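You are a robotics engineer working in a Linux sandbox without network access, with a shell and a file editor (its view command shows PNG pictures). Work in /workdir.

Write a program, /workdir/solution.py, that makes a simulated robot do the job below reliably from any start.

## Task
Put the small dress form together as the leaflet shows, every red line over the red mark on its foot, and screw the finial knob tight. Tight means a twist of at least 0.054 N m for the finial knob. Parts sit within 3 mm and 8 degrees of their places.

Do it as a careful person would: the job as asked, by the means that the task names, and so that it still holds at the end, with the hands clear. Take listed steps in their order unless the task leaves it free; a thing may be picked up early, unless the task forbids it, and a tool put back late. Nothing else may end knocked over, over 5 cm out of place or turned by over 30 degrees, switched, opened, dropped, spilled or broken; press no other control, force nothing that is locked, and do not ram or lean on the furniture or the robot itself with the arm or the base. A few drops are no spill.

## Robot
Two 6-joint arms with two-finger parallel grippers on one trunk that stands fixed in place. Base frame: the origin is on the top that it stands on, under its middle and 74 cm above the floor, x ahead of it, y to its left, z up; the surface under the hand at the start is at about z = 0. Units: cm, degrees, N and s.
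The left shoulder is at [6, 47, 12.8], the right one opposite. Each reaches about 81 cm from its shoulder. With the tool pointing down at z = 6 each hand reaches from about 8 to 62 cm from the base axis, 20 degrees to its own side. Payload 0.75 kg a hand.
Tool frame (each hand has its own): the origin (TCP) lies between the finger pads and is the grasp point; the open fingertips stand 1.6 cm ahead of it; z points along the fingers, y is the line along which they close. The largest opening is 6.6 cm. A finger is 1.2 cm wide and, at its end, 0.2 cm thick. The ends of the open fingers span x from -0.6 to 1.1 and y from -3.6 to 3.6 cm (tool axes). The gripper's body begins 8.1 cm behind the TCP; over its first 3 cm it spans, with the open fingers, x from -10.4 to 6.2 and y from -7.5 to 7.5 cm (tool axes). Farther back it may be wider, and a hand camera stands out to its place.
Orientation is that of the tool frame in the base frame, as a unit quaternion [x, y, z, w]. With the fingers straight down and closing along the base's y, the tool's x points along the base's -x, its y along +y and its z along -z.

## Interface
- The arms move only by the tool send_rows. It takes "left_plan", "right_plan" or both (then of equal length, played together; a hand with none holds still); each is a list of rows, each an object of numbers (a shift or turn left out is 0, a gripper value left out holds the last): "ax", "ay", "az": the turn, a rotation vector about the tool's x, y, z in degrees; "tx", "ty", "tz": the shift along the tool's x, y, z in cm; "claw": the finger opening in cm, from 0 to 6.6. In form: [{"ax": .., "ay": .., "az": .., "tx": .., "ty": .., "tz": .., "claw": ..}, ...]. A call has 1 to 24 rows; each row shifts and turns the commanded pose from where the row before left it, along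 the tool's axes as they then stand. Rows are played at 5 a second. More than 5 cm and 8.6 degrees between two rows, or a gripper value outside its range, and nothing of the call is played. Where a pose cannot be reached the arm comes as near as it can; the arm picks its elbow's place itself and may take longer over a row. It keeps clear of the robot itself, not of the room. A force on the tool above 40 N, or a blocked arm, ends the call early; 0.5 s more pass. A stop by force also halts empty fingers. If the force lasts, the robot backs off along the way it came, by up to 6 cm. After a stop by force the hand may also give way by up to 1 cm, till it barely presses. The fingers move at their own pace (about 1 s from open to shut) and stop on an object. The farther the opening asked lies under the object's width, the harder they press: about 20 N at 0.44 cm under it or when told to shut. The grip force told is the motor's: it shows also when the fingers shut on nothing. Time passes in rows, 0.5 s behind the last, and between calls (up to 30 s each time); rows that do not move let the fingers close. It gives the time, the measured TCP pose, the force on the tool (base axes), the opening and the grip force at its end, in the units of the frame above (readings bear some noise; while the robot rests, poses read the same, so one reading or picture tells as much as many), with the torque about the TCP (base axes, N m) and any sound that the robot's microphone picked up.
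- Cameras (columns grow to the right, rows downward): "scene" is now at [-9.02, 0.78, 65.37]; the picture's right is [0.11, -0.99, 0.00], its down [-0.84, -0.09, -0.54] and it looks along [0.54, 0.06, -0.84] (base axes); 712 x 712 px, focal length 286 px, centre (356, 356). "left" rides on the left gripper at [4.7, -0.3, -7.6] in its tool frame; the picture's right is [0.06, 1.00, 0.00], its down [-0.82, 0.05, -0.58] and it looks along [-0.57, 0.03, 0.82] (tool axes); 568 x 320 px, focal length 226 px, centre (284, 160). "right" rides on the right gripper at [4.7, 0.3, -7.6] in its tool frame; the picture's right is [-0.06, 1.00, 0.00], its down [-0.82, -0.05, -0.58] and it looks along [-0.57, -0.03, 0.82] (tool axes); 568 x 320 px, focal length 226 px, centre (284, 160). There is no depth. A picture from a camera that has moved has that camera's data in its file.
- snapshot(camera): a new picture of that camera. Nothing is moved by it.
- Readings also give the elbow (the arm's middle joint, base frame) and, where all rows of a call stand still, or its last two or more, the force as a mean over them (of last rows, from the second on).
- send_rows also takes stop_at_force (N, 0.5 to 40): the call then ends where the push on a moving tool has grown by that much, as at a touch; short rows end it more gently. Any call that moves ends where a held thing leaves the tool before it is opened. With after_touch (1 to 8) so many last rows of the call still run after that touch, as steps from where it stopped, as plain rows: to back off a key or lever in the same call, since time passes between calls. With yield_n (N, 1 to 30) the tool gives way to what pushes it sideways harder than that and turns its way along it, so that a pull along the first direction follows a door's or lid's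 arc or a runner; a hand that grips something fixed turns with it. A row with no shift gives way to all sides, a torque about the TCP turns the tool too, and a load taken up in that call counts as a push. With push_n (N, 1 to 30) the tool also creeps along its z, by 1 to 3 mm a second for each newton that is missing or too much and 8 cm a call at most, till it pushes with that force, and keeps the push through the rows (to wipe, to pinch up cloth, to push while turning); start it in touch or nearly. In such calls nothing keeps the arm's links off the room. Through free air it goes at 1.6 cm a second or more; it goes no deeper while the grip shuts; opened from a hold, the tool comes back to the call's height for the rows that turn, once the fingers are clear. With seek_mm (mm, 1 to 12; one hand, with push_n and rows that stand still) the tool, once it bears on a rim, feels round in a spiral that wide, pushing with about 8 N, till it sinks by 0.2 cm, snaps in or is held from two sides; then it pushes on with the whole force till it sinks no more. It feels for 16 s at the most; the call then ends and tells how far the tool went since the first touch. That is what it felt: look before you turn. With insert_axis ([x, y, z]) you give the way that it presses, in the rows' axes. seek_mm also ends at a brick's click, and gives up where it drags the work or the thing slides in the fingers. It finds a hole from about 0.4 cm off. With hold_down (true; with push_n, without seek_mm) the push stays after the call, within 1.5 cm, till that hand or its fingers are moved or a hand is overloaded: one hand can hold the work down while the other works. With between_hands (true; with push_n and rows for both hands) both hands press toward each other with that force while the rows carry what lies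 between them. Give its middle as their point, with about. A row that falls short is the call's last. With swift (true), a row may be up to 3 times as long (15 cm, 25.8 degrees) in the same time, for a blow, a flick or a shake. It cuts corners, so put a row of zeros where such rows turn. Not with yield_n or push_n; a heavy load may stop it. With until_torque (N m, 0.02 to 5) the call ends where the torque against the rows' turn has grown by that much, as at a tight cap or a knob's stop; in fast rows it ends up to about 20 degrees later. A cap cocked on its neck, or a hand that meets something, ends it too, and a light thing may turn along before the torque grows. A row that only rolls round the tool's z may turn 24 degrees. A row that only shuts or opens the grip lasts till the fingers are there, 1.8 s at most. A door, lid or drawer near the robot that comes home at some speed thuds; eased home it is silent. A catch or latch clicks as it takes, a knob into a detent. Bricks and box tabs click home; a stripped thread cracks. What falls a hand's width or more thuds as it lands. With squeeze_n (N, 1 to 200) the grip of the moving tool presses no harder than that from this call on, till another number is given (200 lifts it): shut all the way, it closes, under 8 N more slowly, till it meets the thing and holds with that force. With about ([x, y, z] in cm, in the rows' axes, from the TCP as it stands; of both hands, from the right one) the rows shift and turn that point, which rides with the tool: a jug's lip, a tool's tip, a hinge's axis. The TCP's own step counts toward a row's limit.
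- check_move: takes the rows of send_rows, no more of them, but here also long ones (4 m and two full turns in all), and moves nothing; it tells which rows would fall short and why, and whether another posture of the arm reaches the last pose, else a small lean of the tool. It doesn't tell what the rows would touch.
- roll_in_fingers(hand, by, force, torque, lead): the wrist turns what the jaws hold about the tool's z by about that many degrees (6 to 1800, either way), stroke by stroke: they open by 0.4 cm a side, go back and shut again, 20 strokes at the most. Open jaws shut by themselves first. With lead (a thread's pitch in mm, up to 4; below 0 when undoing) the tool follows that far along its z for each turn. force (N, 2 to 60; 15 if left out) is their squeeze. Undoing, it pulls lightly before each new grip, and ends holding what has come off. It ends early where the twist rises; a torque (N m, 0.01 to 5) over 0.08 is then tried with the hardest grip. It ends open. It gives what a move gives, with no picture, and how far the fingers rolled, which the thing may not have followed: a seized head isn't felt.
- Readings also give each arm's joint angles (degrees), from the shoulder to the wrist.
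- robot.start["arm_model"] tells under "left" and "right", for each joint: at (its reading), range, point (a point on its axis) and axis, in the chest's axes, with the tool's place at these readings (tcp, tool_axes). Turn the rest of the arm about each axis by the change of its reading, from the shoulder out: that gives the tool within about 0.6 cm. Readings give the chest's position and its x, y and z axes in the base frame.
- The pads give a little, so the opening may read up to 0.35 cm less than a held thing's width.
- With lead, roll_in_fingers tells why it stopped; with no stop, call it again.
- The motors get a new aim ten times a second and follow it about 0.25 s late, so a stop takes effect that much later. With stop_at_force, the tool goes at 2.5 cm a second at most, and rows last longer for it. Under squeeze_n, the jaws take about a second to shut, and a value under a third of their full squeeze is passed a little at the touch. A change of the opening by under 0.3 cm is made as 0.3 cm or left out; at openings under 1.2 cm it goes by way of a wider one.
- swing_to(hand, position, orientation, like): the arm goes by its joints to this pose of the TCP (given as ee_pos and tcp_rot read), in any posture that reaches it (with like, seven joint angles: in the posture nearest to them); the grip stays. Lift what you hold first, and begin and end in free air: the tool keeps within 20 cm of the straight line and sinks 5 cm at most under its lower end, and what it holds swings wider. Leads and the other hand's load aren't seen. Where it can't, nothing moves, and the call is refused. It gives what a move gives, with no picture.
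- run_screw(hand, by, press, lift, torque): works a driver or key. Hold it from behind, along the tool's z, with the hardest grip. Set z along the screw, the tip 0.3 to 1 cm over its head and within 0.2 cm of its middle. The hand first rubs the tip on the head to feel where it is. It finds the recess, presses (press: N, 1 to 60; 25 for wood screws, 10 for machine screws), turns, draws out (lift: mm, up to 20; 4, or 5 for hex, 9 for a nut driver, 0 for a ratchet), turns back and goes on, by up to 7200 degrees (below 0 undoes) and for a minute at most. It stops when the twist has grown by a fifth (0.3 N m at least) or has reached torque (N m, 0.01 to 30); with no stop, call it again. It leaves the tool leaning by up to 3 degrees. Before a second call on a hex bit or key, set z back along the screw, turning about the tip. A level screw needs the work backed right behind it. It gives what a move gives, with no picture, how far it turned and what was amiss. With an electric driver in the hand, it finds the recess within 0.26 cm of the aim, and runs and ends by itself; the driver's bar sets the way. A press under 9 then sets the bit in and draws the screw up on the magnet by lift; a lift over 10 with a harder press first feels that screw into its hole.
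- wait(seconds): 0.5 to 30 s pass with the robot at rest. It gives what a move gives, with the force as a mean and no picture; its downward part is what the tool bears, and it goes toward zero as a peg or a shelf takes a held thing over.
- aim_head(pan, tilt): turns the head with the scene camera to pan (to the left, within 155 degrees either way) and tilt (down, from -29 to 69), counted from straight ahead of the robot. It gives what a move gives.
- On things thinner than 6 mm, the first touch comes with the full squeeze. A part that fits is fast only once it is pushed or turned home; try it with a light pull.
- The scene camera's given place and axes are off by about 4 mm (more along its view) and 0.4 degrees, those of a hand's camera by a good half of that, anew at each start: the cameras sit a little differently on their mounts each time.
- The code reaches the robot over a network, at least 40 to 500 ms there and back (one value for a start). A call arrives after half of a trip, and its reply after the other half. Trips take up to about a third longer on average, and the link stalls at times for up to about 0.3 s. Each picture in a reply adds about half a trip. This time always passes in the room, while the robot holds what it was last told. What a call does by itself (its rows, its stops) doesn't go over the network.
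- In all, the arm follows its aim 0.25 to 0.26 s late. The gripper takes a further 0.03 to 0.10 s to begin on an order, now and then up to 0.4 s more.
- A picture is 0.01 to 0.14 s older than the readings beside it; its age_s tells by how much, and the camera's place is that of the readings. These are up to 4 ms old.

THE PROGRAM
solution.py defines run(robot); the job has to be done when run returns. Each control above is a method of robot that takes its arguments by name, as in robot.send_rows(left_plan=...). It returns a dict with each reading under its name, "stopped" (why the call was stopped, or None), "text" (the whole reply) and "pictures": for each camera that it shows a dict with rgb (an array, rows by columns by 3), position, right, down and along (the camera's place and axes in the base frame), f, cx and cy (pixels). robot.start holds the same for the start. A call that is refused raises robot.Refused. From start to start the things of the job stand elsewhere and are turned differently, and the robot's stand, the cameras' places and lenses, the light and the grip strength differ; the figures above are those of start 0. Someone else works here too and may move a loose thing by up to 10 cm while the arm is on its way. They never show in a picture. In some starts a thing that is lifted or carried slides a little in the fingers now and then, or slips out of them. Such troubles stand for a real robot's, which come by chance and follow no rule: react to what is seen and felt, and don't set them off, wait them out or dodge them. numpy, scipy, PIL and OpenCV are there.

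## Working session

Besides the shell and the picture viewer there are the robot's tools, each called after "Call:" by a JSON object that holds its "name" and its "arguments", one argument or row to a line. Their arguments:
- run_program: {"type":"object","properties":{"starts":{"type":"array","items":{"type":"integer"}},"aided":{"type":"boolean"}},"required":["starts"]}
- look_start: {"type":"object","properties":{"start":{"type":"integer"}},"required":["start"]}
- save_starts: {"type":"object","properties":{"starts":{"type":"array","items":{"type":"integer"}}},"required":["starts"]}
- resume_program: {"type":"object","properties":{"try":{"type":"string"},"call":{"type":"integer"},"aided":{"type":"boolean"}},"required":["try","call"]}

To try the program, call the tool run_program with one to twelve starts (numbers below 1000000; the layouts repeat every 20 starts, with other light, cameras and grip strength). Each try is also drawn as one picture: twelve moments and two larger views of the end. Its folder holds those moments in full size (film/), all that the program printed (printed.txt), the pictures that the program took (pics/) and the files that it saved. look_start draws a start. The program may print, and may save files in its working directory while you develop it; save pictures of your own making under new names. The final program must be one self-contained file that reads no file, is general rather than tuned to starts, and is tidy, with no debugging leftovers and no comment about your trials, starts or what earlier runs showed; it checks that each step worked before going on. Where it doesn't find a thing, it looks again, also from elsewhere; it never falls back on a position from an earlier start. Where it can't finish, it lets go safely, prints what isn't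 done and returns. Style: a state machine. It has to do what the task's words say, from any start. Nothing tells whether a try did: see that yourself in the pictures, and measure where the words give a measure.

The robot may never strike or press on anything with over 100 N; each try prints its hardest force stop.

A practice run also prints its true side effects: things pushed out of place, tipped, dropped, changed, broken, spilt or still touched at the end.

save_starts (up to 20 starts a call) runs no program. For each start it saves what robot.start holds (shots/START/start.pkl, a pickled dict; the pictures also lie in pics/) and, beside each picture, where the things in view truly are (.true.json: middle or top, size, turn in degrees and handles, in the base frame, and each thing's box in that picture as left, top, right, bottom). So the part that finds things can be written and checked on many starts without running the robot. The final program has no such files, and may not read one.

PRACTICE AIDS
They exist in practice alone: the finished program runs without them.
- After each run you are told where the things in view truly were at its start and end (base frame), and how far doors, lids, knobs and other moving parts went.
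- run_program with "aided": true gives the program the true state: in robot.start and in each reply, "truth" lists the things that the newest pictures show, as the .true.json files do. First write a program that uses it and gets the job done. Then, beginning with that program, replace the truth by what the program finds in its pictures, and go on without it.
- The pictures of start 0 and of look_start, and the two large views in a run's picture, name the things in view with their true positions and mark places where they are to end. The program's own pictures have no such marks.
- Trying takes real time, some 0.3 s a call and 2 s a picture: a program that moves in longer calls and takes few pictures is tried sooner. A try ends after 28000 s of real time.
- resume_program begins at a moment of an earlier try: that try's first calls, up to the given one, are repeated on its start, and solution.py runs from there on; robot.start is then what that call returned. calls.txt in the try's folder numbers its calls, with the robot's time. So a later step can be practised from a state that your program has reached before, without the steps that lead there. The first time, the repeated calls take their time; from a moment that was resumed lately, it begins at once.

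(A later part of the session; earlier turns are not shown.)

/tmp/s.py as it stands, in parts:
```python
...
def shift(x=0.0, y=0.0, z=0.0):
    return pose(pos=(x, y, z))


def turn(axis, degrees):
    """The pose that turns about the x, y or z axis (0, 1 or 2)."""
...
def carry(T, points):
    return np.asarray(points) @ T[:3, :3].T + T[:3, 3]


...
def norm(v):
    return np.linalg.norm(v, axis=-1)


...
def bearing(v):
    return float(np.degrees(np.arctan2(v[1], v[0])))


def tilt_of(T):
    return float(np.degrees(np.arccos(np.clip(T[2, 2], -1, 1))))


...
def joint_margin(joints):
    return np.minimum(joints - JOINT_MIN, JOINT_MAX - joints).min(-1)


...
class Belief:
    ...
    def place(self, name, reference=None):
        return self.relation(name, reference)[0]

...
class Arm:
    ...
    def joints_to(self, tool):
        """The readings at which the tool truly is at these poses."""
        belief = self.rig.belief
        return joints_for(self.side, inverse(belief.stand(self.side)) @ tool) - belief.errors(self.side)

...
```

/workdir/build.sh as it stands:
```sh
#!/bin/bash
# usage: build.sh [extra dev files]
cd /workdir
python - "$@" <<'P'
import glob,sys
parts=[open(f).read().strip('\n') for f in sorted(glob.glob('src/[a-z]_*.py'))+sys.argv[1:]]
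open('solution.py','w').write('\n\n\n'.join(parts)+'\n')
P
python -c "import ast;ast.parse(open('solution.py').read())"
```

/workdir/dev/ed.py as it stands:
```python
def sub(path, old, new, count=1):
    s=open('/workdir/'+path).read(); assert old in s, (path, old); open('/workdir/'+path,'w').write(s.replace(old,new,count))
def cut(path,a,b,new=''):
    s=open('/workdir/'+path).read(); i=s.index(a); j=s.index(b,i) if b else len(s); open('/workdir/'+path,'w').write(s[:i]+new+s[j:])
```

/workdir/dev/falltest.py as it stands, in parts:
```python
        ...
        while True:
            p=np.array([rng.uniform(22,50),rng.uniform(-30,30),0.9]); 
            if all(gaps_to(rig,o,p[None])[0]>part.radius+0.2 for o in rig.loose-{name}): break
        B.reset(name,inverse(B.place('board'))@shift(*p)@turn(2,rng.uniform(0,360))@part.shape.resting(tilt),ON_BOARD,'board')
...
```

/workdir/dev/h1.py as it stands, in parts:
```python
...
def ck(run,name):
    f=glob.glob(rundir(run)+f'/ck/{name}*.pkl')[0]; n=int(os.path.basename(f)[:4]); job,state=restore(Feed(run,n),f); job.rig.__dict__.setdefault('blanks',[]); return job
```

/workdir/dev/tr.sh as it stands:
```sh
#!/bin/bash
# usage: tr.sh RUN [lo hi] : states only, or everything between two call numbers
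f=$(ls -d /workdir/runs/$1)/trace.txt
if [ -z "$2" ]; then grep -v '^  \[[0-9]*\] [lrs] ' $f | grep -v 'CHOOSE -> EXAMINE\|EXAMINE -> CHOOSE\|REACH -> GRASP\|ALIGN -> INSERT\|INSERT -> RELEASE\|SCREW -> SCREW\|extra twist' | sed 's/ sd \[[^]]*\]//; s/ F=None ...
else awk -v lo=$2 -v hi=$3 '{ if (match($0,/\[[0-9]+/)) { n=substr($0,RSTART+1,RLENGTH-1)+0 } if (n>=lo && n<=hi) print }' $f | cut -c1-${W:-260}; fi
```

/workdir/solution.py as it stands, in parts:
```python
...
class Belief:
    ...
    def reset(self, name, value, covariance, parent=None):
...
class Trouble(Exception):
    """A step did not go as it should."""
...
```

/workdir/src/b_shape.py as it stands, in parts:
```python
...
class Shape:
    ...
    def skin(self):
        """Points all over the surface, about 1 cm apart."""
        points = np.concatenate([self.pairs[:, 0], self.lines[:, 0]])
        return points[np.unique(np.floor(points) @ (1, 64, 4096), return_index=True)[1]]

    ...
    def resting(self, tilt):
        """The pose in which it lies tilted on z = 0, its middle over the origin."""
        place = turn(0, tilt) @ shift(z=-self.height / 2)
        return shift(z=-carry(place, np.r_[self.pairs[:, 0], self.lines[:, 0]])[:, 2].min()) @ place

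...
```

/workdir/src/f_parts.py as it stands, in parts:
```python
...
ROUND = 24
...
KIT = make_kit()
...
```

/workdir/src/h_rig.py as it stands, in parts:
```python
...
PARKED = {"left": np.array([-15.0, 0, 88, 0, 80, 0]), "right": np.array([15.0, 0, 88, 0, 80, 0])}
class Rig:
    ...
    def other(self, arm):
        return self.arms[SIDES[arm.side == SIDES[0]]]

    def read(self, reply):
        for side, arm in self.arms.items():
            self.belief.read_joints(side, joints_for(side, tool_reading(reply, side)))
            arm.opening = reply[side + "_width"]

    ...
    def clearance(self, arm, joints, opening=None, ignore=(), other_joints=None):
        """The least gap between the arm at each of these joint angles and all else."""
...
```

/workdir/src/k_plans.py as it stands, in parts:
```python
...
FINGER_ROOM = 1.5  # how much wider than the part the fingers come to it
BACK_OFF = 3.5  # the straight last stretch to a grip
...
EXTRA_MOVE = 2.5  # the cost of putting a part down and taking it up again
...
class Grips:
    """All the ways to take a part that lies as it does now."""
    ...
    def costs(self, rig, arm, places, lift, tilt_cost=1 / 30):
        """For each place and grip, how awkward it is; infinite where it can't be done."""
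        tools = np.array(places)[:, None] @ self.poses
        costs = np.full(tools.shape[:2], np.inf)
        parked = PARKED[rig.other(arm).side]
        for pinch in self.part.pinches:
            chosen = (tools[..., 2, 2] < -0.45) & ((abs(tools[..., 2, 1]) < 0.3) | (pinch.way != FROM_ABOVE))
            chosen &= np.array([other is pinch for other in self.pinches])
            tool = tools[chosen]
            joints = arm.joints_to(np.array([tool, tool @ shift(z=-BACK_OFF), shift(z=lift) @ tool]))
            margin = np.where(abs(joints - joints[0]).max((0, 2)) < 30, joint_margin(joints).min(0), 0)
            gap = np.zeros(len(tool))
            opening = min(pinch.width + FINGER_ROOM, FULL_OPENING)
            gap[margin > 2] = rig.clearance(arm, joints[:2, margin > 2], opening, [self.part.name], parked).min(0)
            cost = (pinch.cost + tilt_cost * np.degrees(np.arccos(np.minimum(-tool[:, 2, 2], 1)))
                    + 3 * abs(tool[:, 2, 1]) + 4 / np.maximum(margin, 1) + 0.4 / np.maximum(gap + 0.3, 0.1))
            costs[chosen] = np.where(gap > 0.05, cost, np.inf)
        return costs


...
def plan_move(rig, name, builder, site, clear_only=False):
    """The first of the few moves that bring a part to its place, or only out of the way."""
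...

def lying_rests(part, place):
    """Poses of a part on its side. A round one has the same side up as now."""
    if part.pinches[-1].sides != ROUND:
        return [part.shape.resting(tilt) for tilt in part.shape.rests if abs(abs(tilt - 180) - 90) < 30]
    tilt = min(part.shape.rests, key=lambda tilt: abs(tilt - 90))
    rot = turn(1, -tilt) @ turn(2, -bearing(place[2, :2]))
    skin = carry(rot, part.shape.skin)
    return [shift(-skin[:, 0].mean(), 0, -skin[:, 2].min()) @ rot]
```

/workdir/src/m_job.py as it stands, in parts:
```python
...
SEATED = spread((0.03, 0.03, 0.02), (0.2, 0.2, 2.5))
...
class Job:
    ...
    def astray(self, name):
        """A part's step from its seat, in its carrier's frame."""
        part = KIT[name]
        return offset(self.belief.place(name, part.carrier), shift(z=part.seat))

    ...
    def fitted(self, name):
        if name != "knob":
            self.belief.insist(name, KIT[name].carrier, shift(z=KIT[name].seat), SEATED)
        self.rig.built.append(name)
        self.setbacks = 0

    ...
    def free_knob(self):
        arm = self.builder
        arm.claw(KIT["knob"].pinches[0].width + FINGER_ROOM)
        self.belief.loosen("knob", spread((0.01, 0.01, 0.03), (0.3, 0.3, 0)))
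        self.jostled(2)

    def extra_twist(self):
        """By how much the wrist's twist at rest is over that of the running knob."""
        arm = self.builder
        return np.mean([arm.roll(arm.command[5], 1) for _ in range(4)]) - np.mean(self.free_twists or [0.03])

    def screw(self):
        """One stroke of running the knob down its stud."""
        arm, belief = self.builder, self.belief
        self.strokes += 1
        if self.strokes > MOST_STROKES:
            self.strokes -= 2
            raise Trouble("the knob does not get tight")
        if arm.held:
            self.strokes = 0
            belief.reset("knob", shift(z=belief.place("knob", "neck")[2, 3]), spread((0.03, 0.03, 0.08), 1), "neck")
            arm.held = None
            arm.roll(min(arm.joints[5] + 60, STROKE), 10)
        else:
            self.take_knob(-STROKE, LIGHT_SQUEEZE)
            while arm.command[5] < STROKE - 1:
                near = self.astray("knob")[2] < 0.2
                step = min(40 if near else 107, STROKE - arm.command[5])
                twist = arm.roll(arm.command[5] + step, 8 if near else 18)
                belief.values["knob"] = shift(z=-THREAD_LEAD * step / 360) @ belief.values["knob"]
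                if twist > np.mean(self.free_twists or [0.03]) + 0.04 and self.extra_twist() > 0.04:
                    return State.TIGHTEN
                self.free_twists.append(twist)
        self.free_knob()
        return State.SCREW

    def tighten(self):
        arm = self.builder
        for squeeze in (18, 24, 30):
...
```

Call:
{"name": "run_program", "arguments": {
  "starts": [202,204,214],
  "aided": true
}}

```text
start 202: the program ran to its end; ended at 1373 s after 807 calls; force stops 0; side effects: none; picture: runs/021_start202/film.png
truly, at the start (base frame, cm): dress form foot middle [38.2, -1.1, 2.3], turned 111.0 degrees; turned column middle [24.0, -3.0, 4.8], turned 23.0 degrees; hem cage middle [22.2, -12.0, 3.0], turned -143.0 degrees; hip section middle [37.7, -15.7, 3.5], turned -174.0 degrees; waist section middle [55.4, 28.4, 2.9], turned -52.0 degrees; bust section middle [50.4, 14.6, 3.6], turned -10.0 degrees; shoulder section middle [29.0, -36.2, 3.2], turned 160.0 degrees; neck section middle [35.0, 21.8, 2.5], turned -107.0 degrees; finial knob middle [38.2, -29.8, 2.2], turned -101.0 degrees; dress form work board middle [37.8, -1.9, 0.5], turned -90.0 degrees; dress form leaflet middle [66.0, -1.4, 13.3], turned -89.0 degrees
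truly, at the end (base frame, cm): dress form foot middle [28.2, 11.2, 2.3], turned 159.0 degrees; turned column middle [28.2, 11.1, 6.4], turned -20.0 degrees; hem cage middle [28.2, 11.1, 7.0], turned -18.0 degrees; hip section middle [28.1, 11.0, 11.7], turned 160.0 degrees; waist section middle [28.1, 11.0, 15.4], turned 158.0 degrees; bust section middle [28.3, 11.5, 19.2], turned 160.0 degrees; shoulder section middle [28.2, 11.3, 23.0], turned 159.0 degrees; neck section middle [28.1, 11.2, 25.7], turned 156.0 degrees; finial knob middle [28.1, 11.2, 27.6], turned 165.0 degrees; dress form work board middle [37.8, -1.9, 0.5], turned -90.0 degrees
SET_DOWN: practice drop
SET_DOWN: practice drop
ALIGN: practice drop
READ_SOCKET: practice drop
SET_DOWN: the right arm was stopped in row 1 (right hand): the held thing left the tool; the commanded pose is
SET_DOWN: practice drop
Done: the form is put together and its knob is tight.
[807 1373s] built 9

start 204: the program ran to its end; ended at 1500 s after 674 calls; force stops 0; side effects: none; picture: runs/021_start204/film.png
truly, at the start (base frame, cm): dress form foot middle [43.9, 2.3, 2.3], turned -174.0 degrees; turned column middle [11.1, -18.6, 1.4], turned -107.0 degrees; hem cage middle [23.1, 3.8, 3.0], turned -32.0 degrees; hip section middle [41.4, -11.4, 3.5], turned -116.0 degrees; waist section middle [45.1, 36.7, 3.2], turned -108.0 degrees; bust section middle [38.2, 13.9, 3.6], turned 80.0 degrees; shoulder section middle [24.4, -34.1, 3.2], turned 158.0 degrees; neck section middle [36.1, 36.8, 2.5], turned 20.0 degrees; finial knob middle [51.8, -24.3, 1.4], turned 82.0 degrees; dress form work board middle [33.5, 1.0, 0.5], turned -90.0 degrees; dress form leaflet middle [61.5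, 1.0, 13.3], turned -90.0 degrees
truly, at the end (base frame, cm): dress form foot middle [23.9, -12.1, 2.3], turned -165.0 degrees; turned column middle [23.9, -12.1, 6.4], turned 15.0 degrees; hem cage middle [24.0, -12.1, 7.0], turned -165.0 degrees; hip section middle [23.9, -12.2, 11.7], turned -165.0 degrees; waist section middle [23.9, -12.2, 15.4], turned -165.0 degrees; bust section middle [23.8, -11.8, 19.2], turned -165.0 degrees; shoulder section middle [23.9, -11.9, 23.0], turned -165.0 degrees; neck section middle [29.2, -6.8, 2.2], turned -107.0 degrees; finial knob middle [51.8, -24.3, 1.4], turned 82.0 degrees
CHOOSE: no hand can bring the neck to its place
CHOOSE: no hand can bring the neck to its place
CHOOSE: no hand can bring the neck to its place
CHOOSE: no hand can bring the neck to its place
CHOOSE: no hand can bring the neck to its place
CHOOSE: no hand can bring the neck to its place
CHOOSE: no hand can bring the neck to its place
Not done: these parts are not fitted or not tight: neck, knob
[674 1499s] built 7

start 214: the program ran to its end; ended at 1071 s after 557 calls; force stops 0; side effects: none; picture: runs/021_start214/film.png
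truly, at the start (base frame, cm): dress form foot middle [30.3, -4.2, 2.3], turned -112.0 degrees; turned column middle [19.0, -15.5, 4.8], turned -88.0 degrees; hem cage middle [24.0, 12.3, 3.0], turned 107.0 degrees; hip section middle [36.1, -18.0, 3.5], turned 50.0 degrees; waist section middle [27.7, 27.9, 3.2], turned -48.0 degrees; bust section middle [39.6, 17.8, 3.6], turned -64.0 degrees; shoulder section middle [25.3, -26.6, 3.2], turned -61.0 degrees; neck section middle [53.9, 20.2, 1.3], turned -100.0 degrees; finial knob middle [44.8, -40.8, 2.2], turned 78.0 degrees; dress form work board middle [33.5, -4.0, 0.5], turned -90.0 degrees; dress form leaflet middle [61.1, -4.1, 13.3], turned -91.0 degrees
truly, at the end (base frame, cm): dress form foot middle [27.6, -13.5, 2.3], turned -159.0 degrees; turned column middle [27.6, -13.5, 6.4], turned -159.0 degrees; hem cage middle [27.6, -13.5, 7.0], turned 21.0 degrees; hip section middle [27.6, -13.6, 11.7], turned -159.0 degrees; waist section middle [27.6, -13.6, 15.4], turned -159.0 degrees; bust section middle [27.4, -13.2, 19.2], turned -159.0 degrees; shoulder section middle [27.5, -13.3, 23.0], turned -159.0 degrees; neck section middle [53.9, 20.2, 1.3], turned -100.0 degrees; finial knob middle [44.8, -40.8, 2.2], turned 78.0 degrees; dress form work board middle [33.5, -4.0, 0.5], turned -90.0 degrees; dress form leaflet middle [61.1, -4.1, 13.3], turned -91.0 degrees
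CHOOSE: no hand can bring the neck to its place
CHOOSE: no hand can bring the neck to its place
CHOOSE: no hand can bring the neck to its place
CHOOSE: no hand can bring the neck to its place
CHOOSE: no hand can bring the neck to its place
CHOOSE: no hand can bring the neck to its place
CHOOSE: no hand can bring the neck to its place
Not done: these parts are not fitted or not tight: neck, knob
[557 1070s] built 7
```

```bash
cd /workdir; for s in 202 204 214; do echo == $s; W=140 dev/tr.sh 021_start$s | grep -v 'RECOVER -> CHECK\|SURVEY -> CHOOSE\|CHECK_FORM -> SURVEY\|SET_DOWN -> CHOOSE\|GRASP -> \|RELEASE -> CHOOSE\|practice drop\|no hand' | head -64; done
```

```text
== 202
[10 11s] WAKE -> SURVEY  cpu 1.1
[34 72s] KNOWN foot d0.2 t0/0 y-2 | colu d0.3 t0/0 y0 | hem  d0.3 t1/0 y-1 | hip d0.4 t0/0 y-0 | wais d0.3 t12/13 y-0 | bust d0.2 t0/0 y-1 |
[34 72s] CHOOSE -> REACH foot left way=0 fits=False from [37.96 -1.12] tilt 0 to [27.94 11.12] tilt 0 hand tilt 15/15
[55 114s] SLIDE -> CHOOSE 
[55 114s] CHOOSE -> REACH column left way=0 fits=True from [23.71 -2.97] tilt 0 to [28.05 11.11] tilt 0 hand tilt 0/0
[90 163s] CHOOSE -> REACH hem cage right way=0 fits=False from [ 21.97 -11.76] tilt 1 to [26.55 -6.35] tilt 0 hand tilt 1/0
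[108 196s]   DROPPED hem cage from z=13
[123 224s]   LANDED hem cage [25.4, -7.8, 3.0] tilt 0 yaw -100.0
[125 229s] CHOOSE -> REACH hem cage left way=0 fits=True from [25.17 -7.71] tilt 0 to [28.07 11.08] tilt 0 hand tilt 15/15
[156 275s] CHOOSE -> REACH hip right way=0 fits=False from [ 37.35 -15.66] tilt 0 to [26.42 -6.36] tilt 0 hand tilt 0/0
[170 303s]   DROPPED hip from z=14
[185 334s]   LANDED hip [30.5, -9.3, 3.5] tilt 0 yaw 122.0
[187 340s] CHOOSE -> REACH hip left way=0 fits=True from [30.33 -9.28] tilt 0 to [28.02 11.09] tilt 0 hand tilt 15/15
[215 382s] CHOOSE -> REACH waist left way=0 fits=True from [55.14 28.24] tilt 12 to [28.02 11.12] tilt 0 hand tilt 12/15
[245 429s] CHOOSE -> REACH bust left way=0 fits=True from [50.37 14.75] tilt 0 to [27.99 11.15] tilt 0 hand tilt 0/0
[261 461s]   DROPPED bust from z=22
[276 485s]   LANDED bust [42.0, 12.7, 3.6] tilt 0 yaw 60.0
[278 489s] CHOOSE -> REACH bust left way=0 fits=True from [41.57 12.71] tilt 0 to [28.   11.17] tilt 0 hand tilt 0/0
[306 535s] INSERT -> ALIGN bust astray [-0.02  0.02  1.73 -0.43  0.03 -0.39] F=[-2.6, 5.3, -4.4] true [28.3, 11.5, 21.0] yaw 159.0 tilt 1
[322 549s] CHOOSE -> REACH shoulder right way=0 fits=False from [ 28.44 -36.38] tilt 0 to [26.27 -6.36] tilt 0 hand tilt 0/0
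[346 591s] CHOOSE -> REACH shoulder left way=0 fits=True from [26.23 -6.29] tilt 0 to [28.02 11.12] tilt 0 hand tilt 15/15
[375 635s] CHOOSE -> REACH neck left way=0 fits=True from [34.93 21.75] tilt 0 to [28.02 11.14] tilt 0 hand tilt 0/0
[392 666s]   DROPPED neck from z=17
[407 691s] SURVEY -> SWEEP 
[407 691s]   LANDED neck [34.7, 15.9, 2.2] tilt 138 yaw 123.0
[409 696s] SWEEP -> CHOOSE 
[415 709s] CHOOSE -> REACH neck left way=0 fits=False from [34.58 16.87] tilt 136 to [ 24.39 -11.68] tilt 91 hand tilt 17/60 cpu 2.1
[441 757s] CHOOSE -> REACH neck right way=0 fits=False from [ 24.36 -11.59] tilt 91 to [23.46 -6.67] tilt 0 hand tilt 31/60 cpu 1.0
  [465] send_rows -> stopped in row 1 (right hand): the held thing left the tool; the commanded pose is now the measured one | right joints 
SET_DOWN: the right arm was stopped in row 1 (right hand): the held thing left the tool; the commanded pose is now the measured one
[483 836s] CHOOSE -> REACH neck left way=0 fits=True from [22.77 -6.4 ] tilt 0 to [28.   11.11] tilt 0 hand tilt 0/0
[503 878s] READ_SOCKET -> ALIGN 
[520 900s] CHOOSE -> REACH knob right way=0 fits=False from [ 37.75 -29.83] tilt 0 to [23.44 -6.67] tilt 0 hand tilt 0/0 cpu 1.0
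[537 932s]   DROPPED knob from z=10
[552 960s]   LANDED knob [33.5, -17.6, 2.2] tilt 0 yaw -37.0
[554 965s] CHOOSE -> REACH knob right way=0 fits=False from [ 33.16 -17.65] tilt 0 to [23.44 -6.67] tilt 0 hand tilt 0/0 cpu 1.0
[575 995s] CHOOSE -> REACH knob left way=0 fits=True from [23.41 -6.67] tilt 0 to [28.   11.14] tilt 0 hand tilt 0/0
[604 1047s] INSERT -> SCREW knob astray [ 0.01 -0.01  0.59  0.49  0.08 -0.64] true [28.1, 11.2, 28.1] yaw 169.0 tilt 1
[627 1082s] SCREW -> TIGHTEN gap 0.43 free 0.008 twisted [ 0.6 -0.1  0.6  0.8  1. ] true [-5, -7, -9, -13, -17, -21, -25, -177]
[681 1168s] TIGHTEN -> SCREW gap 0.41 free 0.008 twisted [0.8 0.3 1.4 1.9 2.2] true [-5, -7, -9, -13, -17, -21, -25, 47]
[768 1310s] SCREW -> TIGHTEN gap -0.05 free 0.024 twisted [ -7.  -13.7 -15.5 -17.1 -20.1] true [-6, -9, -11, -16, -21, -26, -32, -15]
[786 1334s] TIGHTEN -> INSPECT gap -0.06 free 0.024 twisted [ -7.4 -14.4 -16.2 -17.5 -20.3] true [-3, -4, -6, -11, -12, -16, -20, -11]
[788 1338s] INSPECT -> STRAIGHTEN gap -0.04 free 0.024 twisted [ -3.8  -6.6 -11.7 -12.2 -16.3] true [-3, -4, -6, -11, -12, -16, -20, -11]
[802 1359s] STRAIGHTEN -> INSPECT gap -0.06 free 0.024 twisted [ 3.   1.4 -1.4  0.9 -0.2] true [1, 3, 1, -1, 1, 0, -3, 6] cpu 1.1
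[804 1361s] INSPECT -> LEAVE gap -0.06 free 0.024 twisted [ 3.   1.4 -1.1  0.9  0.2] true [1, 3, 1, -1, 1, 0, -3, 6]
[807 1373s] LEAVE -> DONE 
Done: the form is put together and its knob is tight.
== 204
[10 13s] WAKE -> SURVEY  cpu 1.2
[37 95s] KNOWN foot d0.3 t0/0 y0 | colu d0.3 t93/94 | hem  d0.3 t0/0 y1 | hip d0.3 t0/0 y-1 | wais d0.3 t0/0 y0 | bust d0.3 t0/0 y1 | shou d
[37 95s] CHOOSE -> REACH foot right way=0 fits=False from [44.06  2.58] tilt 0 to [ 23.9  -11.75] tilt 0 hand tilt 30/30
[60 144s] SLIDE -> CHOOSE 
[60 144s] CHOOSE -> REACH column right way=0 fits=True from [ 15.25 -18.42] tilt 93 to [ 24.18 -11.8 ] tilt 0 hand tilt 34/60 cpu 1.2
[76 180s]   DROPPED column from z=16
[87 208s]   LANDED column [20.1, -23.7, 2.3] tilt 94 yaw 63.0
[91 219s] CHOOSE -> REACH column right way=0 fits=True from [ 17.45 -20.79] tilt 94 to [ 24.18 -11.79] tilt 0 hand tilt 36/60 cpu 1.2
[128 285s] CHOOSE -> REACH hem cage right way=0 fits=True from [23.34  4.02] tilt 0 to [ 24.18 -11.77] tilt 0 hand tilt 0/0
[145 327s]   DROPPED hem cage from z=15
[161 365s]   LANDED hem cage [23.9, 2.5, 3.0] tilt 0 yaw -25.0
[163 371s] CHOOSE -> REACH hem cage right way=0 fits=True from [24.09  2.68] tilt 0 to [ 24.2  -11.75] tilt 0 hand tilt 0/0
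REACH: the hem cage is not where it was
[184 426s] CHOOSE -> REACH hem cage left way=0 fits=False from [27.31  8.07] tilt 0 to [22.69  5.7 ] tilt 0 hand tilt 0/0
[204 462s] CHOOSE -> REACH hem cage right way=0 fits=True from [22.57  5.65] tilt 0 to [ 24.21 -11.8 ] tilt 0 hand tilt 0/0
[236 529s] CHOOSE -> REACH hip right way=0 fits=True from [ 41.52 -11.13] tilt 0 to [ 24.17 -11.82] tilt 0 hand tilt 0/0
[250 563s]   DROPPED hip from z=18
[265 599s]   LANDED hip [36.1, -17.3, 3.4] tilt 150 yaw -58.0
[270 616s] CHOOSE -> REACH hip right way=180 fits=False from [ 35.53 -17.83] tilt 150 to [ 35.53 -17.83] tilt 150 hand tilt 30/30
[304 691s] HAND_OVER -> SET_DOWN  cpu 1.3
[313 709s] CHOOSE -> REACH hip right way=0 fits=True from [22.6  12.87] tilt 0 to [ 24.23 -11.82] tilt 0 hand tilt 30/30
[343 769s] CHOOSE -> REACH waist left way=0 fits=False from [45.09 36.95] tilt 0 to [22.26  5.73] tilt 0 hand tilt 0/0
[367 820s] CHOOSE -> REACH waist right way=0 fits=True from [22.2   5.73] tilt 0 to [ 24.12 -11.81] tilt 0 hand tilt 0/0
[383 857s]   DROPPED waist from z=20
[400 900s]   LANDED waist [22.8, 0.3, 3.2] tilt 0 yaw -147.0
[402 906s] CHOOSE -> REACH waist right way=0 fits=True from [23.    0.61] tilt 0 to [ 24.14 -11.83] tilt 0 hand tilt 0/0
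[429 955s] CHOOSE -> REACH bust left way=0 fits=False from [38.06 14.15] tilt 0 to [21.94  5.77] tilt 0 hand tilt 0/0
[444 989s]   DROPPED bust from z=14
[460 1024s]   LANDED bust [28.6, 7.8, 3.6] tilt 0 yaw 57.0
[462 1030s] CHOOSE -> REACH bust right way=0 fits=True from [28.49  8.25] tilt 0 to [ 24.11 -11.88] tilt 0 hand tilt 15/15
[493 1090s] CHOOSE -> REACH shoulder right way=0 fits=True from [ 24.56 -34.03] tilt 0 to [ 24.14 -11.84] tilt 0 hand tilt 0/0
[507 1123s]   DROPPED shoulder from z=25
[523 1153s]   LANDED shoulder [26.5, -24.2, 3.2] tilt 0 yaw 178.0
[525 1159s] CHOOSE -> REACH shoulder right way=0 fits=True from [ 26.77 -24.09] tilt 0 to [ 24.14 -11.79] tilt 0 hand tilt 0/0
[552 1208s] CHOOSE -> REACH neck left way=0 fits=False from [36.18 37.04] tilt 0 to [19.65  6.05] tilt 0 hand tilt 0/0 cpu 1.2
[576 1259s] CHOOSE -> REACH neck right way=0 fits=True from [19.73  6.12] tilt 0 to [ 24.13 -11.84] tilt 0 hand tilt 0/0
[601 1322s] READ_SOCKET -> ALIGN 
[604 1329s]   DROPPED neck from z=28
[619 1362s]   LANDED neck [29.2, -6.8, 2.2] tilt 91 yaw -107.0
[674 1499s] RECOVER -> LEAVE 
[674 1499s] LEAVE -> DONE 
Not done: these parts are not fitted or not tight: neck, knob
== 214
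[10 12s] WAKE -> SURVEY  cpu 1.1
[34 78s] KNOWN foot d0.6 t0/0 y1 | colu d0.6 t0/0 y2 | hem  d0.6 t0/0 y0 | hip d0.6 t0/0 y0 | wais d0.4 t0/0 y1 | bust d0.8 t0/0 y1 | shou d
[34 78s] CHOOSE -> REACH foot right way=0 fits=False from [30.63 -3.65] tilt 0 to [ 27.99 -13.07] tilt 0 hand tilt 0/0
[52 113s] SLIDE -> CHOOSE 
[52 113s] CHOOSE -> REACH column right way=0 fits=True from [ 19.38 -15.04] tilt 0 to [ 27.92 -12.96] tilt 0 hand tilt 0/0
[67 141s]   DROPPED column from z=18
[79 168s]   LANDED column [15.0, -17.2, 1.7] tilt 105 yaw -6.0
[85 182s] CHOOSE -> REACH column right way=0 fits=False from [ 18.82 -16.42] tilt 105 to [20.07  3.19] tilt 0 hand tilt 45/60 cpu 1.1
[109 227s] CHOOSE -> REACH column right way=0 fits=True from [20.17  3.18] tilt 0 to [ 27.91 -12.96] tilt 0 hand tilt 0/0
[161 299s] CHOOSE -> REACH hem cage right way=0 fits=True from [24.34 12.8 ] tilt 0 to [ 27.96 -12.98] tilt 0 hand tilt 30/30
[181 342s]   DROPPED hem cage from z=20
[197 376s]   LANDED hem cage [27.9, 1.8, 3.0] tilt 0 yaw -74.0
[199 381s] CHOOSE -> REACH hem cage right way=0 fits=True from [28.17  2.17] tilt 0 to [ 27.97 -12.96] tilt 0 hand tilt 0/0
[230 432s] CHOOSE -> REACH hip right way=0 fits=True from [ 36.57 -17.51] tilt 0 to [ 27.94 -12.96] tilt 0 hand tilt 0/0
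[258 478s] CHOOSE -> REACH waist left way=0 fits=False from [27.76 28.34] tilt 0 to [22.41  2.81] tilt 0 hand tilt 0/0
[274 517s]   DROPPED waist from z=14
[289 550s]   LANDED waist [27.9, 21.3, 3.2] tilt 0 yaw 7.0
[291 555s] CHOOSE -> REACH waist left way=0 fits=False from [28.17 21.71] tilt 0 to [22.42  2.82] tilt 0 hand tilt 0/0
[311 591s] CHOOSE -> REACH waist right way=0 fits=True from [22.41  2.78] tilt 0 to [ 27.9  -12.96] tilt 0 hand tilt 0/0
[340 641s] CHOOSE -> REACH bust left way=0 fits=False from [40.14 18.45] tilt 0 to [22.09  2.85] tilt 0 hand tilt 0/0
[356 673s]   DROPPED bust from z=14
[373 710s]   LANDED bust [36.9, 14.6, 3.6] tilt 0 yaw -29.0
[375 717s] CHOOSE -> REACH bust left way=0 fits=False from [37.31 15.39] tilt 0 to [22.09  2.86] tilt 0 hand tilt 0/0
[396 754s] CHOOSE -> REACH bust right way=0 fits=True from [22.13  2.84] tilt 0 to [ 27.9 -13. ] tilt 0 hand tilt 0/0
[433 811s] CHOOSE -> REACH shoulder right way=0 fits=True from [ 25.9 -26. ] tilt 0 to [ 27.89 -13.01] tilt 0 hand tilt 0/0
[449 847s]   DROPPED shoulder from z=18
[464 871s]   LANDED shoulder [24.4, -25.2, 3.2] tilt 0 yaw -27.0
[466 876s] CHOOSE -> REACH shoulder right way=0 fits=True from [ 24.95 -24.49] tilt 0 to [ 27.88 -13.  ] tilt 0 hand tilt 0/0
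[557 1070s] RECOVER -> LEAVE 
[557 1070s] LEAVE -> DONE 
Not done: these parts are not fitted or not tight: neck, knob
```

```bash
cd /workdir; ls runs/021_start214/ck | sed -n '/^04[89]/,$p' | head -8 | tr '\n' ' '; ls runs/021_start204/ck | sed -n '/^06[12]/,$p' | head -12 | tr '\n' ' '; cat > /tmp/a.py <<'E'
exec(open('/workdir/dev/h1.py').read())
def why(job,name):
    rig=job.rig; B=rig.belief; part=KIT[name]; place=B.place(name); print(name,place[:3,3],'tilt',tilt_of(place),'axis bearing',bearing(place[:3,2]),'site',job.site[:2,3],job.builder.side,'leaflet',B.place('leaflet')[:3,3])
    g=Grips(part,place)
    for arm in rig.arms.values():
        c=g.costs(rig,arm,[place],3)[0]; ok=np.isfinite(c)
        print(' ',arm.side,ok.sum(),sorted({int(round(180-tilt_of(g.poses[k]))) for k in np.flatnonzero(ok)}))
        tools=place@g.poses; ch=(tools[:,2,2]<-.45)&(abs(tools[:,2,1])<.3); t=tools[ch]
        q=arm.joints_to(np.array([t,t@shift(z=-BACK_OFF),shift(z=3)@t])); m=joint_margin(q).min(0)
        gap=rig.clearance(arm,q[:2],part.pinches[0].width+FINGER_ROOM,[name],PARKED[rig.other(arm).side]).min(0)
        for k in np.argsort(-np.minimum(m/5,gap))[:5]: print('    grip tilt %.0f hand tilt %.0f margin %.1f gap %.2f'%(180-tilt_of(g.poses[ch][k]),180-tilt_of(t[k]),m[k],gap[k]),q[0,k].round())
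if __name__=='__main__':
  for run,c,n in (('021_start214','0557','neck'),('021_start204','0674_R','neck'),('021_start204','0674_R','knob')):
    job=ck(run,c); why(job,n)
E
python /tmp/a.py
```

```text
0488_INSERT.pkl 0492_RELEASE.pkl 0496_CHOOSE.pkl 0496_RECOVER.pkl 0498_CHECK_FORM.pkl 0506_SURVEY.pkl 0508_CHOOSE.pkl 0508_RECOVER.pkl 0617_SURVEY.pkl 0619_CHOOSE.pkl 0619_EXAMINE.pkl 0623_CHOOSE.pkl 0623_RECOVER.pkl 0624_CHECK_FORM.pkl 0630_SURVEY.pkl 0632_CHOOSE.pkl 0632_RECOVER.pkl 0633_CHECK_FORM.pkl 0637_SURVEY.pkl 0639_CHOOSE.pkl neck [53.12 21.37  2.5 ] tilt 137.69280366327814 axis bearing -31.777719303333274 site [ 27.99 -13.07] right leaflet [52.04 -3.05  0.  ]
  left 2 [165]
    grip tilt 165 hand tilt 28 margin 20.6 gap 0.41 [-30.  41.  80.   5.  33.  12.]
    grip tilt 165 hand tilt 27 margin 21.7 gap 0.14 [-28.  41.  80.  -4.  34.   7.]
    grip tilt 165 hand tilt 28 margin 0.3 gap 0.43 [ -30.   40.   82.    5.   31. -168.]
    grip tilt 165 hand tilt 28 margin 21.9 gap -0.00 [-26.  41.  80. -13.  34.   2.]
    grip tilt 180 hand tilt 42 margin -2.7 gap -0.01 [-28.  38.  93. -25.   9.  14.]
  right 0 []
    grip tilt 180 hand tilt 42 margin -23.7 gap -1.74 [ 65.  88.   0. -45.  98. -90.]
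    grip tilt 165 hand tilt 27 margin -23.7 gap -3.34 [ 62.  85.   0. -31.  98. -92.]
    grip tilt 150 hand tilt 12 margin -23.7 gap -4.59 [ 59.  84.   0. -16.  98. -94.]
    grip tilt 135 hand tilt 3 margin -23.7 gap -4.66 [ 55.  83.   0.  -0.  99. -96.]
    grip tilt 120 hand tilt 18 margin -23.7 gap -2.52 [ 51.  84.   0.  15. 100. -98.]
neck [30.96 -7.    2.23] tilt 90.87750669529811 axis bearing 162.30231431048912 site [ 23.9  -11.75] right leaflet [52.73  1.32  0.  ]
  left 0 []
    grip tilt 105 hand tilt 20 margin -4.6 gap -0.11 [-59.  68.  26. -22.  87. 142.]
    grip tilt 90 hand tilt 15 margin 20.1 gap -1.10 [-62.  57.  47. -12.  65. -41.]
    grip tilt 45 hand tilt 48 margin 23.0 gap -1.28 [ -77.   46.   79.   63.   35. -114.]
    grip tilt 45 hand tilt 48 margin 23.1 gap -1.34 [-77.  47.  80.  64.  35.  65.]
    grip tilt 30 hand tilt 62 margin 26.6 gap -1.40 [ -81.   50.   81.   87.   46. -139.]
  right 0 []
    grip tilt 120 hand tilt 32 margin 15.5 gap -0.11 [  51.   57.   51.   20.   97. -105.]
    grip tilt 120 hand tilt 32 margin 15.3 gap -0.11 [50. 58. 50. 20. 97. 75.]
    grip tilt 135 hand tilt 46 margin 9.4 gap -0.13 [ 46.  63.  47.  31. 103.  72.]
    grip tilt 135 hand tilt 46 margin 9.5 gap -0.13 [  46.   62.   47.   32.  103. -107.]
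    grip tilt 150 hand tilt 60 margin 4.2 gap -0.18 [  43.   68.   45.   44.  109. -108.]
knob [ 50.69 -24.1    1.29] tilt 87.97307345866919 axis bearing 5.860066028578228 site [ 23.9  -11.75] right leaflet [52.73  1.32  0.  ]
  left 0 []
    grip tilt 150 hand tilt 62 margin -23.6 gap -4.69 [-69.  91.   0.  60.  76.  96.]
    grip tilt 135 hand tilt 47 margin -23.6 gap -3.18 [-67.  88.   0.  44.  79. 104.]
    grip tilt 120 hand tilt 32 margin -23.6 gap -1.55 [-64.  85.   0.  29.  83. 110.]
    grip tilt 105 hand tilt 17 margin -23.6 gap -1.47 [-61.  84.   0.  14.  89. 114.]
    grip tilt 90 hand tilt 2 margin -23.6 gap -2.00 [-57.  83.   0.   0.  95. 117.]
  right 15 [75, 90, 105, 120, 135]
    grip tilt 120 hand tilt 32 margin 14.7 gap 0.93 [  33.   35.   94.  -35.   27. -121.]
    grip tilt 105 hand tilt 17 margin 21.9 gap 0.85 [  30.   39.   81.  -12.   46. -145.]
    grip tilt 90 hand tilt 2 margin 14.7 gap 0.76 [  27.   48.   64.   -3.   67. -153.]
    grip tilt 120 hand tilt 32 margin 14.7 gap 0.40 [ 33.  35.  94. -35.  27.  59.]
    grip tilt 105 hand tilt 17 margin 33.6 gap 0.40 [ 30.  39.  81. -12.  46.  35.]
```

View /workdir/runs/021_start214/film.png

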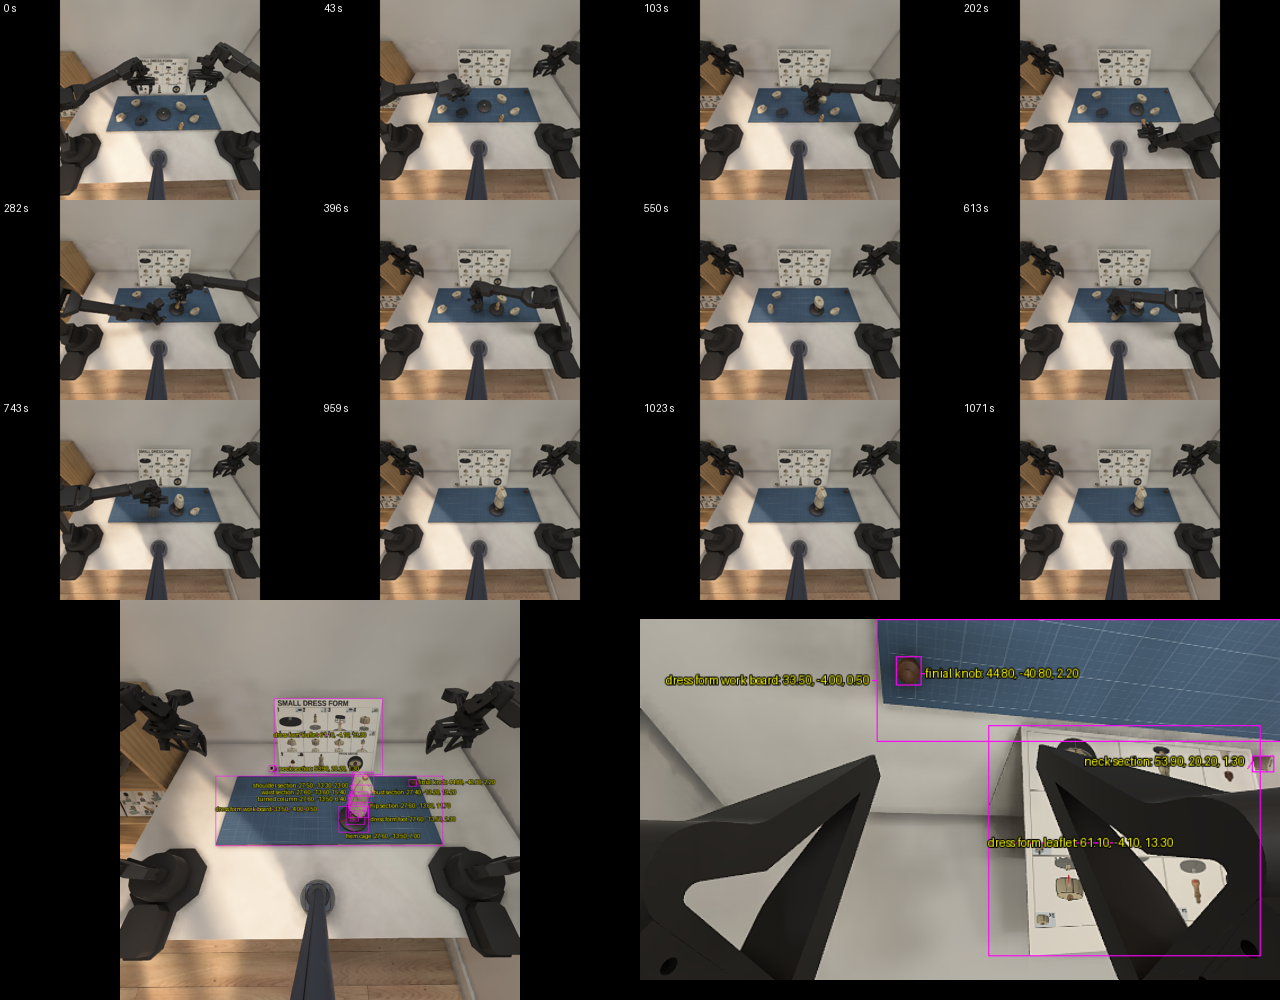

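```bash
cd /workdir; python - <<'E'
exec(open('dev/ed.py').read())
K='src/k_plans.py'
cut(K,'def lying_rests(',None,'''def lying_rests(part, place):
    """Poses of a part on its side. A round one has the same side up as now, and may keep its slant."""
    if part.pinches[-1].sides != ROUND:
        return [part.shape.resting(tilt) for tilt in part.shape.rests if abs(abs(tilt - 180) - 90) < 30]
    tilts = {min(part.shape.rests, key=lambda tilt: abs(tilt - near)) for near in (90, max(tilt_of(place), 90))}
    rots = [turn(1, -tilt) @ turn(2, -bearing(place[2, :2])) for tilt in tilts]
    skins = [carry(rot, part.shape.skin) for rot in rots]
    return [shift(-skin[:, 0].mean(), 0, -skin[:, 2].min()) @ rot for rot, skin in zip(rots, skins)]
''')
sub(K,'''            gap = np.zeros(len(tool))
''','''            gap = np.full(len(tool), -np.inf)
''')
sub(K,'''0.4 / np.maximum(gap + 0.3, 0.1))
            costs[chosen] = np.where(gap > 0.05, cost, np.inf)''','''0.4 / np.maximum(gap + 0.3, 0.01))
            costs[chosen] = np.where(gap > 0.05, cost, np.where(gap > -0.3, cost + 3 * EXTRA_MOVE, np.inf))''')
sub('dev/falltest.py',"p=np.array([rng.uniform(22,50),rng.uniform(-30,30),0.9]); ","p=np.array([rng.uniform(22,50),rng.uniform(-30,30),0.9])\n            if os.environ.get('NEAR') and norm((p-job.site[:3,3])[:2])>7.5+part.radius: continue")
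E
cat > /tmp/b.py <<'E'
exec(open('/workdir/dev/h1.py').read())
for run,c,n in (('021_start214','0557','neck'),('021_start204','0674_R','neck'),('021_start204','0674_R','knob')):
    job=ck(run,c); t0=time.time(); m=plan_move(job.rig,n,job.builder,job.site); print(n,m.arm.side,m.fits,tilt_of(m.target),180-tilt_of(m.grip),time.time()-t0)
E
python /tmp/b.py; export NEAR=1; (python dev/falltest.py hem_cage,hip,waist,bust,shoulder 10 > /tmp/f1.txt 2>&1 &) ; python dev/falltest.py neck,knob 10 > /tmp/f2.txt 2>&1; sleep 15; cat /tmp/f1.txt /tmp/f2.txt | python -c "
import sys,re
for l in sys.stdin:
    m=re.findall(r\"![^:]*: (\d+)\",l); print(l.split('{')[0],sum(map(int,m)),l.split('}')[-1].strip())"
```

```text
neck left False 138.0 165.0 2.912468671798706
neck right False 91.0 135.0 2.201047658920288
hem cage 0  0 0.1s
hem cage 95  0 0.4s
hem cage 180  0 0.8s
hip 0  0 0.1s
hip 92  0 0.3s
hip 149  0 0.6s
hip 180  0 1.3s
hip 209  0 1.0s
hip 267  0 0.6s
waist 0  0 0.1s
waist 98  0 0.4s
waist 143  1 38,14(10) 0.9s
waist 180  0 1.1s
waist 219  2 38,9(10) 39,11(11) 0.8s
waist 257  0 0.6s
bust 0  0 0.1s
bust 71  0 0.4s
bust 119  0 0.6s
bust 152  0 1.1s
bust 180  0 1.3s
bust 212  0 1.1s
bust 276  0 0.6s
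shoulder 0  0 0.1s
shoulder 113  1 38,15(11) 0.6s
shoulder 180  0 1.2s
shoulder 244  1 22,20(10) 0.7s
neck 0  0 1.1s
neck 91  0 1.5s
neck 138  0 4.0s
neck 180  0 6.6s
knob 0  0 1.1s
knob 89  0 2.5s
knob 106  2 26,4(7) 25,4(7) 2.4s
knob 129  0 3.8sTraceback (most recent call last):
  File "/tmp/b.py", line 3, in <module>
    job=ck(run,c); t0=time.time(); m=plan_move(job.rig,n,job.builder,job.site); print(n,m.arm.side,m.fits,tilt_of(m.target),180-tilt_of(m.grip),time.time()-t0)
                                     ~~~~~~~~~^^^^^^^^^^^^^^^^^^^^^^^^^^^^^^^^
  File "/workdir/src/k_plans.py", line 207, in plan_move
    raise Trouble(f"no hand can bring the {name} to its place")
Trouble: no hand can bring the knob to its place
```

```bash
cd /workdir; W=200 dev/tr.sh 021_start202 455 466 | cut -c1-260; W=200 dev/tr.sh 021_start202 604 690 | grep -v "^  \[[0-9]*\] [lr] \(sho\|neck\)" | cut -c1-150 | head -50
```

```text
  [460] r neck n=86 share=0.82 moved=[-0.02 -0.06  0.14  0.8  -0.43  1.98]
[460 790s] GRASP -> SET_DOWN neck w=2.5 inhand [-0.19 -0.03 -0.01] cpu 0.2
  [465] send_rows -> stopped in row 1 (right hand): the held thing left the tool; the commanded pose is now the measured one | right joints allow a turn about the tool's z of: [40.0, -300.0] stopped i
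SET_DOWN: the right arm was stopped in row 1 (right hand): the held thing left the tool; the commanded pose is now the measured one
  [604] r knob n=25 share=0.68 moved=[-0.04  0.02  0.01 -0.2   0.65 -0.02]
[604 1047s] INSERT -> SCREW knob astray [ 0.01 -0.01  0.59  0.49  0.08 -0.64] sd [0.07 0.08 0.05 0.98 1.81 6.19] F=None true [28.1, 11.2, 28.1] yaw 16
[606 1049s] SCREW -> SCREW gap 0.59 free 0.000 twisted [ 0.7 -0.1  0.4  0.4  0.7] true [0, 0, -1, 0, 0, 0, -1, -10] cpu 0.0
  [608] r knob n=61 share=0.86 moved=[-0.03  0.01 -0.04 -0.47 -0.43 -0.02]
  [609] l knob n=154 share=0.79 moved=[ 0.02 -0.09  0.11 -0.05  0.98  0.04]
[616 1066s] SCREW -> SCREW gap 0.48 free 0.003 twisted [ 0.4 -0.6 -0.  -0.   0.1] true [-4, -7, -9, -13, -16, -20, -20, 36] cpu 0.3
  [618] r knob n=65 share=0.88 moved=[-0.01  0.03  0.01 -0.14 -0.16  0.21]
  [619] l knob n=154 share=0.73 moved=[ 0.02 -0.07  0.1  -0.03 -0.82  1.28]
[627 1082s]   extra twist 0.055 at 54 w=2.61
[627 1082s] SCREW -> TIGHTEN gap 0.43 free 0.008 twisted [ 0.6 -0.1  0.6  0.8  1. ] true [-5, -7, -9, -13, -17, -21, -25, -177] cpu 0.3
  [630] r knob n=60 share=0.79 moved=[-0.03  0.02 -0.01 -0.02 -0.12 -0.31]
  [631] l knob n=160 share=0.72 moved=[ 0.05  0.09  0.09  0.7  -0.26  1.36]
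  [648] r knob n=29 share=0.80 moved=[-0.01  0.01  0.01  0.02  0.02 -0.03]
  [649] l knob n=159 share=0.78 moved=[ 0.08  0.04  0.06  0.08 -0.08  1.41]
  [666] r knob n=19 share=0.82 moved=[-0.02  0.    0.03  0.    0.01  0.18]
  [667] l knob n=151 share=0.83 moved=[ 0.09  0.01  0.05  0.07 -0.57 -2.13]
[681 1168s] TIGHTEN -> SCREW gap 0.41 free 0.008 twisted [0.8 0.3 1.4 1.9 2.2] true [-5, -7, -9, -13, -17, -21, -25, 47] cpu 0.9
  [683] r knob n=44 share=0.72 moved=[ 0.02  0.    0.15 -0.16  0.04 -0.83]
  [684] l knob n=113 share=0.64 moved=[-0.07  0.09  0.12 -0.51  0.14  2.33]
```

```bash
cd /workdir; for s in 202 204 214; do ls -l --time-style=full-iso runs/021_start$s/solution.py runs/021_start$s/film.png | awk '{print $7}' | tr '\n' ' '; echo; done; python - <<'E'
exec(open('dev/ed.py').read())
J='src/m_job.py'
sub(J,'''                if twist > np.mean(self.free_twists or [0.03]) + 0.04 and self.extra_twist() > 0.04:
''','''                snug = 0.04 if near else 0.1
                if twist > np.mean(self.free_twists or [0.03]) + snug and self.extra_twist() > snug:
''')
sub(J,'''                    self.free_knob()
                    self.fitted("knob")
''','''                    self.free_knob()
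                    if self.astray("knob")[2] > 0.3:
                        raise Trouble("the knob sticks above its seat")
                    self.fitted("knob")
''')
E
cat > /tmp/b.py <<'E'
exec(open('/workdir/dev/h1.py').read())
job=ck('021_start204','0674_R'); n='knob'; job.belief.reset('neck',shift(z=3.4),SEATED,'shoulder'); t0=time.time(); m=plan_move(job.rig,n,job.builder,job.site); print(n,m.arm.side,m.fits,tilt_of(m.target),180-tilt_of(m.grip),time.time()-t0)
E
python /tmp/b.py; W=200 dev/tr.sh 021_start214 109 161 | cut -c1-170 | grep -v "foot n="
```

```text
00:00:00.000000000 02:31:42.384628109 
00:00:00.000000000 02:31:42.134292340 
00:00:00.000000000 02:31:42.368546728 
knob right False 89.0 89.99999999999999 2.4924983978271484
  [109] r column n=107 share=0.89 moved=[ 0.02 -0.   -0.02 -0.18  0.13  0.19]
[109 227s] SET_DOWN -> CHOOSE  cpu 0.9
[109 227s] CHOOSE -> REACH column right way=0 fits=True from [20.17  3.18] tilt 0 to [ 27.91 -12.96] tilt 0 hand tilt 0/0 cpu 0.1
  [113] r column n=161 share=0.84 moved=[-0.01 -0.01  0.01 -0.06 -0.09  0.31]
[113 239s] REACH -> GRASP  cpu 0.3
  [116] r column n=179 share=0.84 moved=[-0.    0.02  0.02  0.05  0.03  0.05]
  [120] r column n=134 share=0.77 moved=[ 0.01  0.05  0.06  0.3  -0.31  0.52]
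[120 248s] GRASP -> ALIGN column w=1.09 inhand [ 0.01  0.01 -0.13] cpu 0.2
  [131] r column n=137 share=0.78 moved=[-0.01 -0.01  0.05 -0.08 -0.04  0.1 ]
  [132] l column n=81 share=0.88 moved=[ 0.02 -0.01 -0.07  0.09  0.    0.07]
  [135] r column n=136 share=0.78 moved=[-0.01 -0.01  0.03 -0.07  0.12 -0.18]
  [136] l column n=80 share=0.85 moved=[-0.01 -0.01  0.01  0.    0.04  0.09]
  [140] r column n=134 share=0.77 moved=[-0.01 -0.    0.02 -0.04  0.07 -0.06]
  [141] l column n=77 share=0.87 moved=[ 0.01  0.   -0.    0.02 -0.01  0.05]
  [146] r column n=134 share=0.77 moved=[-0.01 -0.    0.01 -0.06  0.07 -0.04]
  [147] l column n=79 share=0.82 moved=[-0.01 -0.    0.    0.02 -0.01  0.09]
  [152] r column n=134 share=0.75 moved=[-0.   -0.    0.01 -0.05  0.05 -0.1 ]
  [153] l column n=79 share=0.82 moved=[ 0.01 -0.    0.03 -0.02  0.04  0.08]
[153 290s] ALIGN -> INSERT column astray [-0.05  0.05  1.56  0.65 -0.08 -0.07] sd [0.01 0.01 0.02 0.14 0.13 0.45] F=None true [27.7, -13.6, 8.0] yaw -159.0 tilt 0 cpu 2.2
  [157] l column n=79 share=0.87 moved=[-0.04  0.01  0.    0.24  0.18 -0.97]
[157 295s] INSERT -> RELEASE column astray [-0.03 -0.04  0.13  0.34  0.08 -0.89] sd [0.03 0.1  0.03 0.85 0.36 1.81] F=None true [27.6, -13.5, 6.6] yaw -159.0 tilt 0 cpu 0
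  [160] r column n=164 share=0.80 moved=[-0.01  0.05  0.05 -0.71 -0.39 -0.33]
  [161] l column n=110 share=0.75 moved=[ 0.03 -0.01 -0.08  0.04  0.24  0.16]
[161 299s] RELEASE -> CHOOSE column astray [-0.01 -0.03 -0.01  0.31 -0.03 -0.21] sd [0.01 0.02 0.01 0.15 0.14 0.73] F=None true [27.6, -13.5, 6.4] yaw -159.0 tilt 0 cpu 0
[161 299s] CHOOSE -> REACH hem cage right way=0 fits=True from [24.34 12.8 ] tilt 0 to [ 27.96 -12.98] tilt 0 hand tilt 30/30 cpu 0.0
```

```bash
cd /workdir; ./build.sh dev/trace.py dev/x7.py
```

```text
(no output)
```

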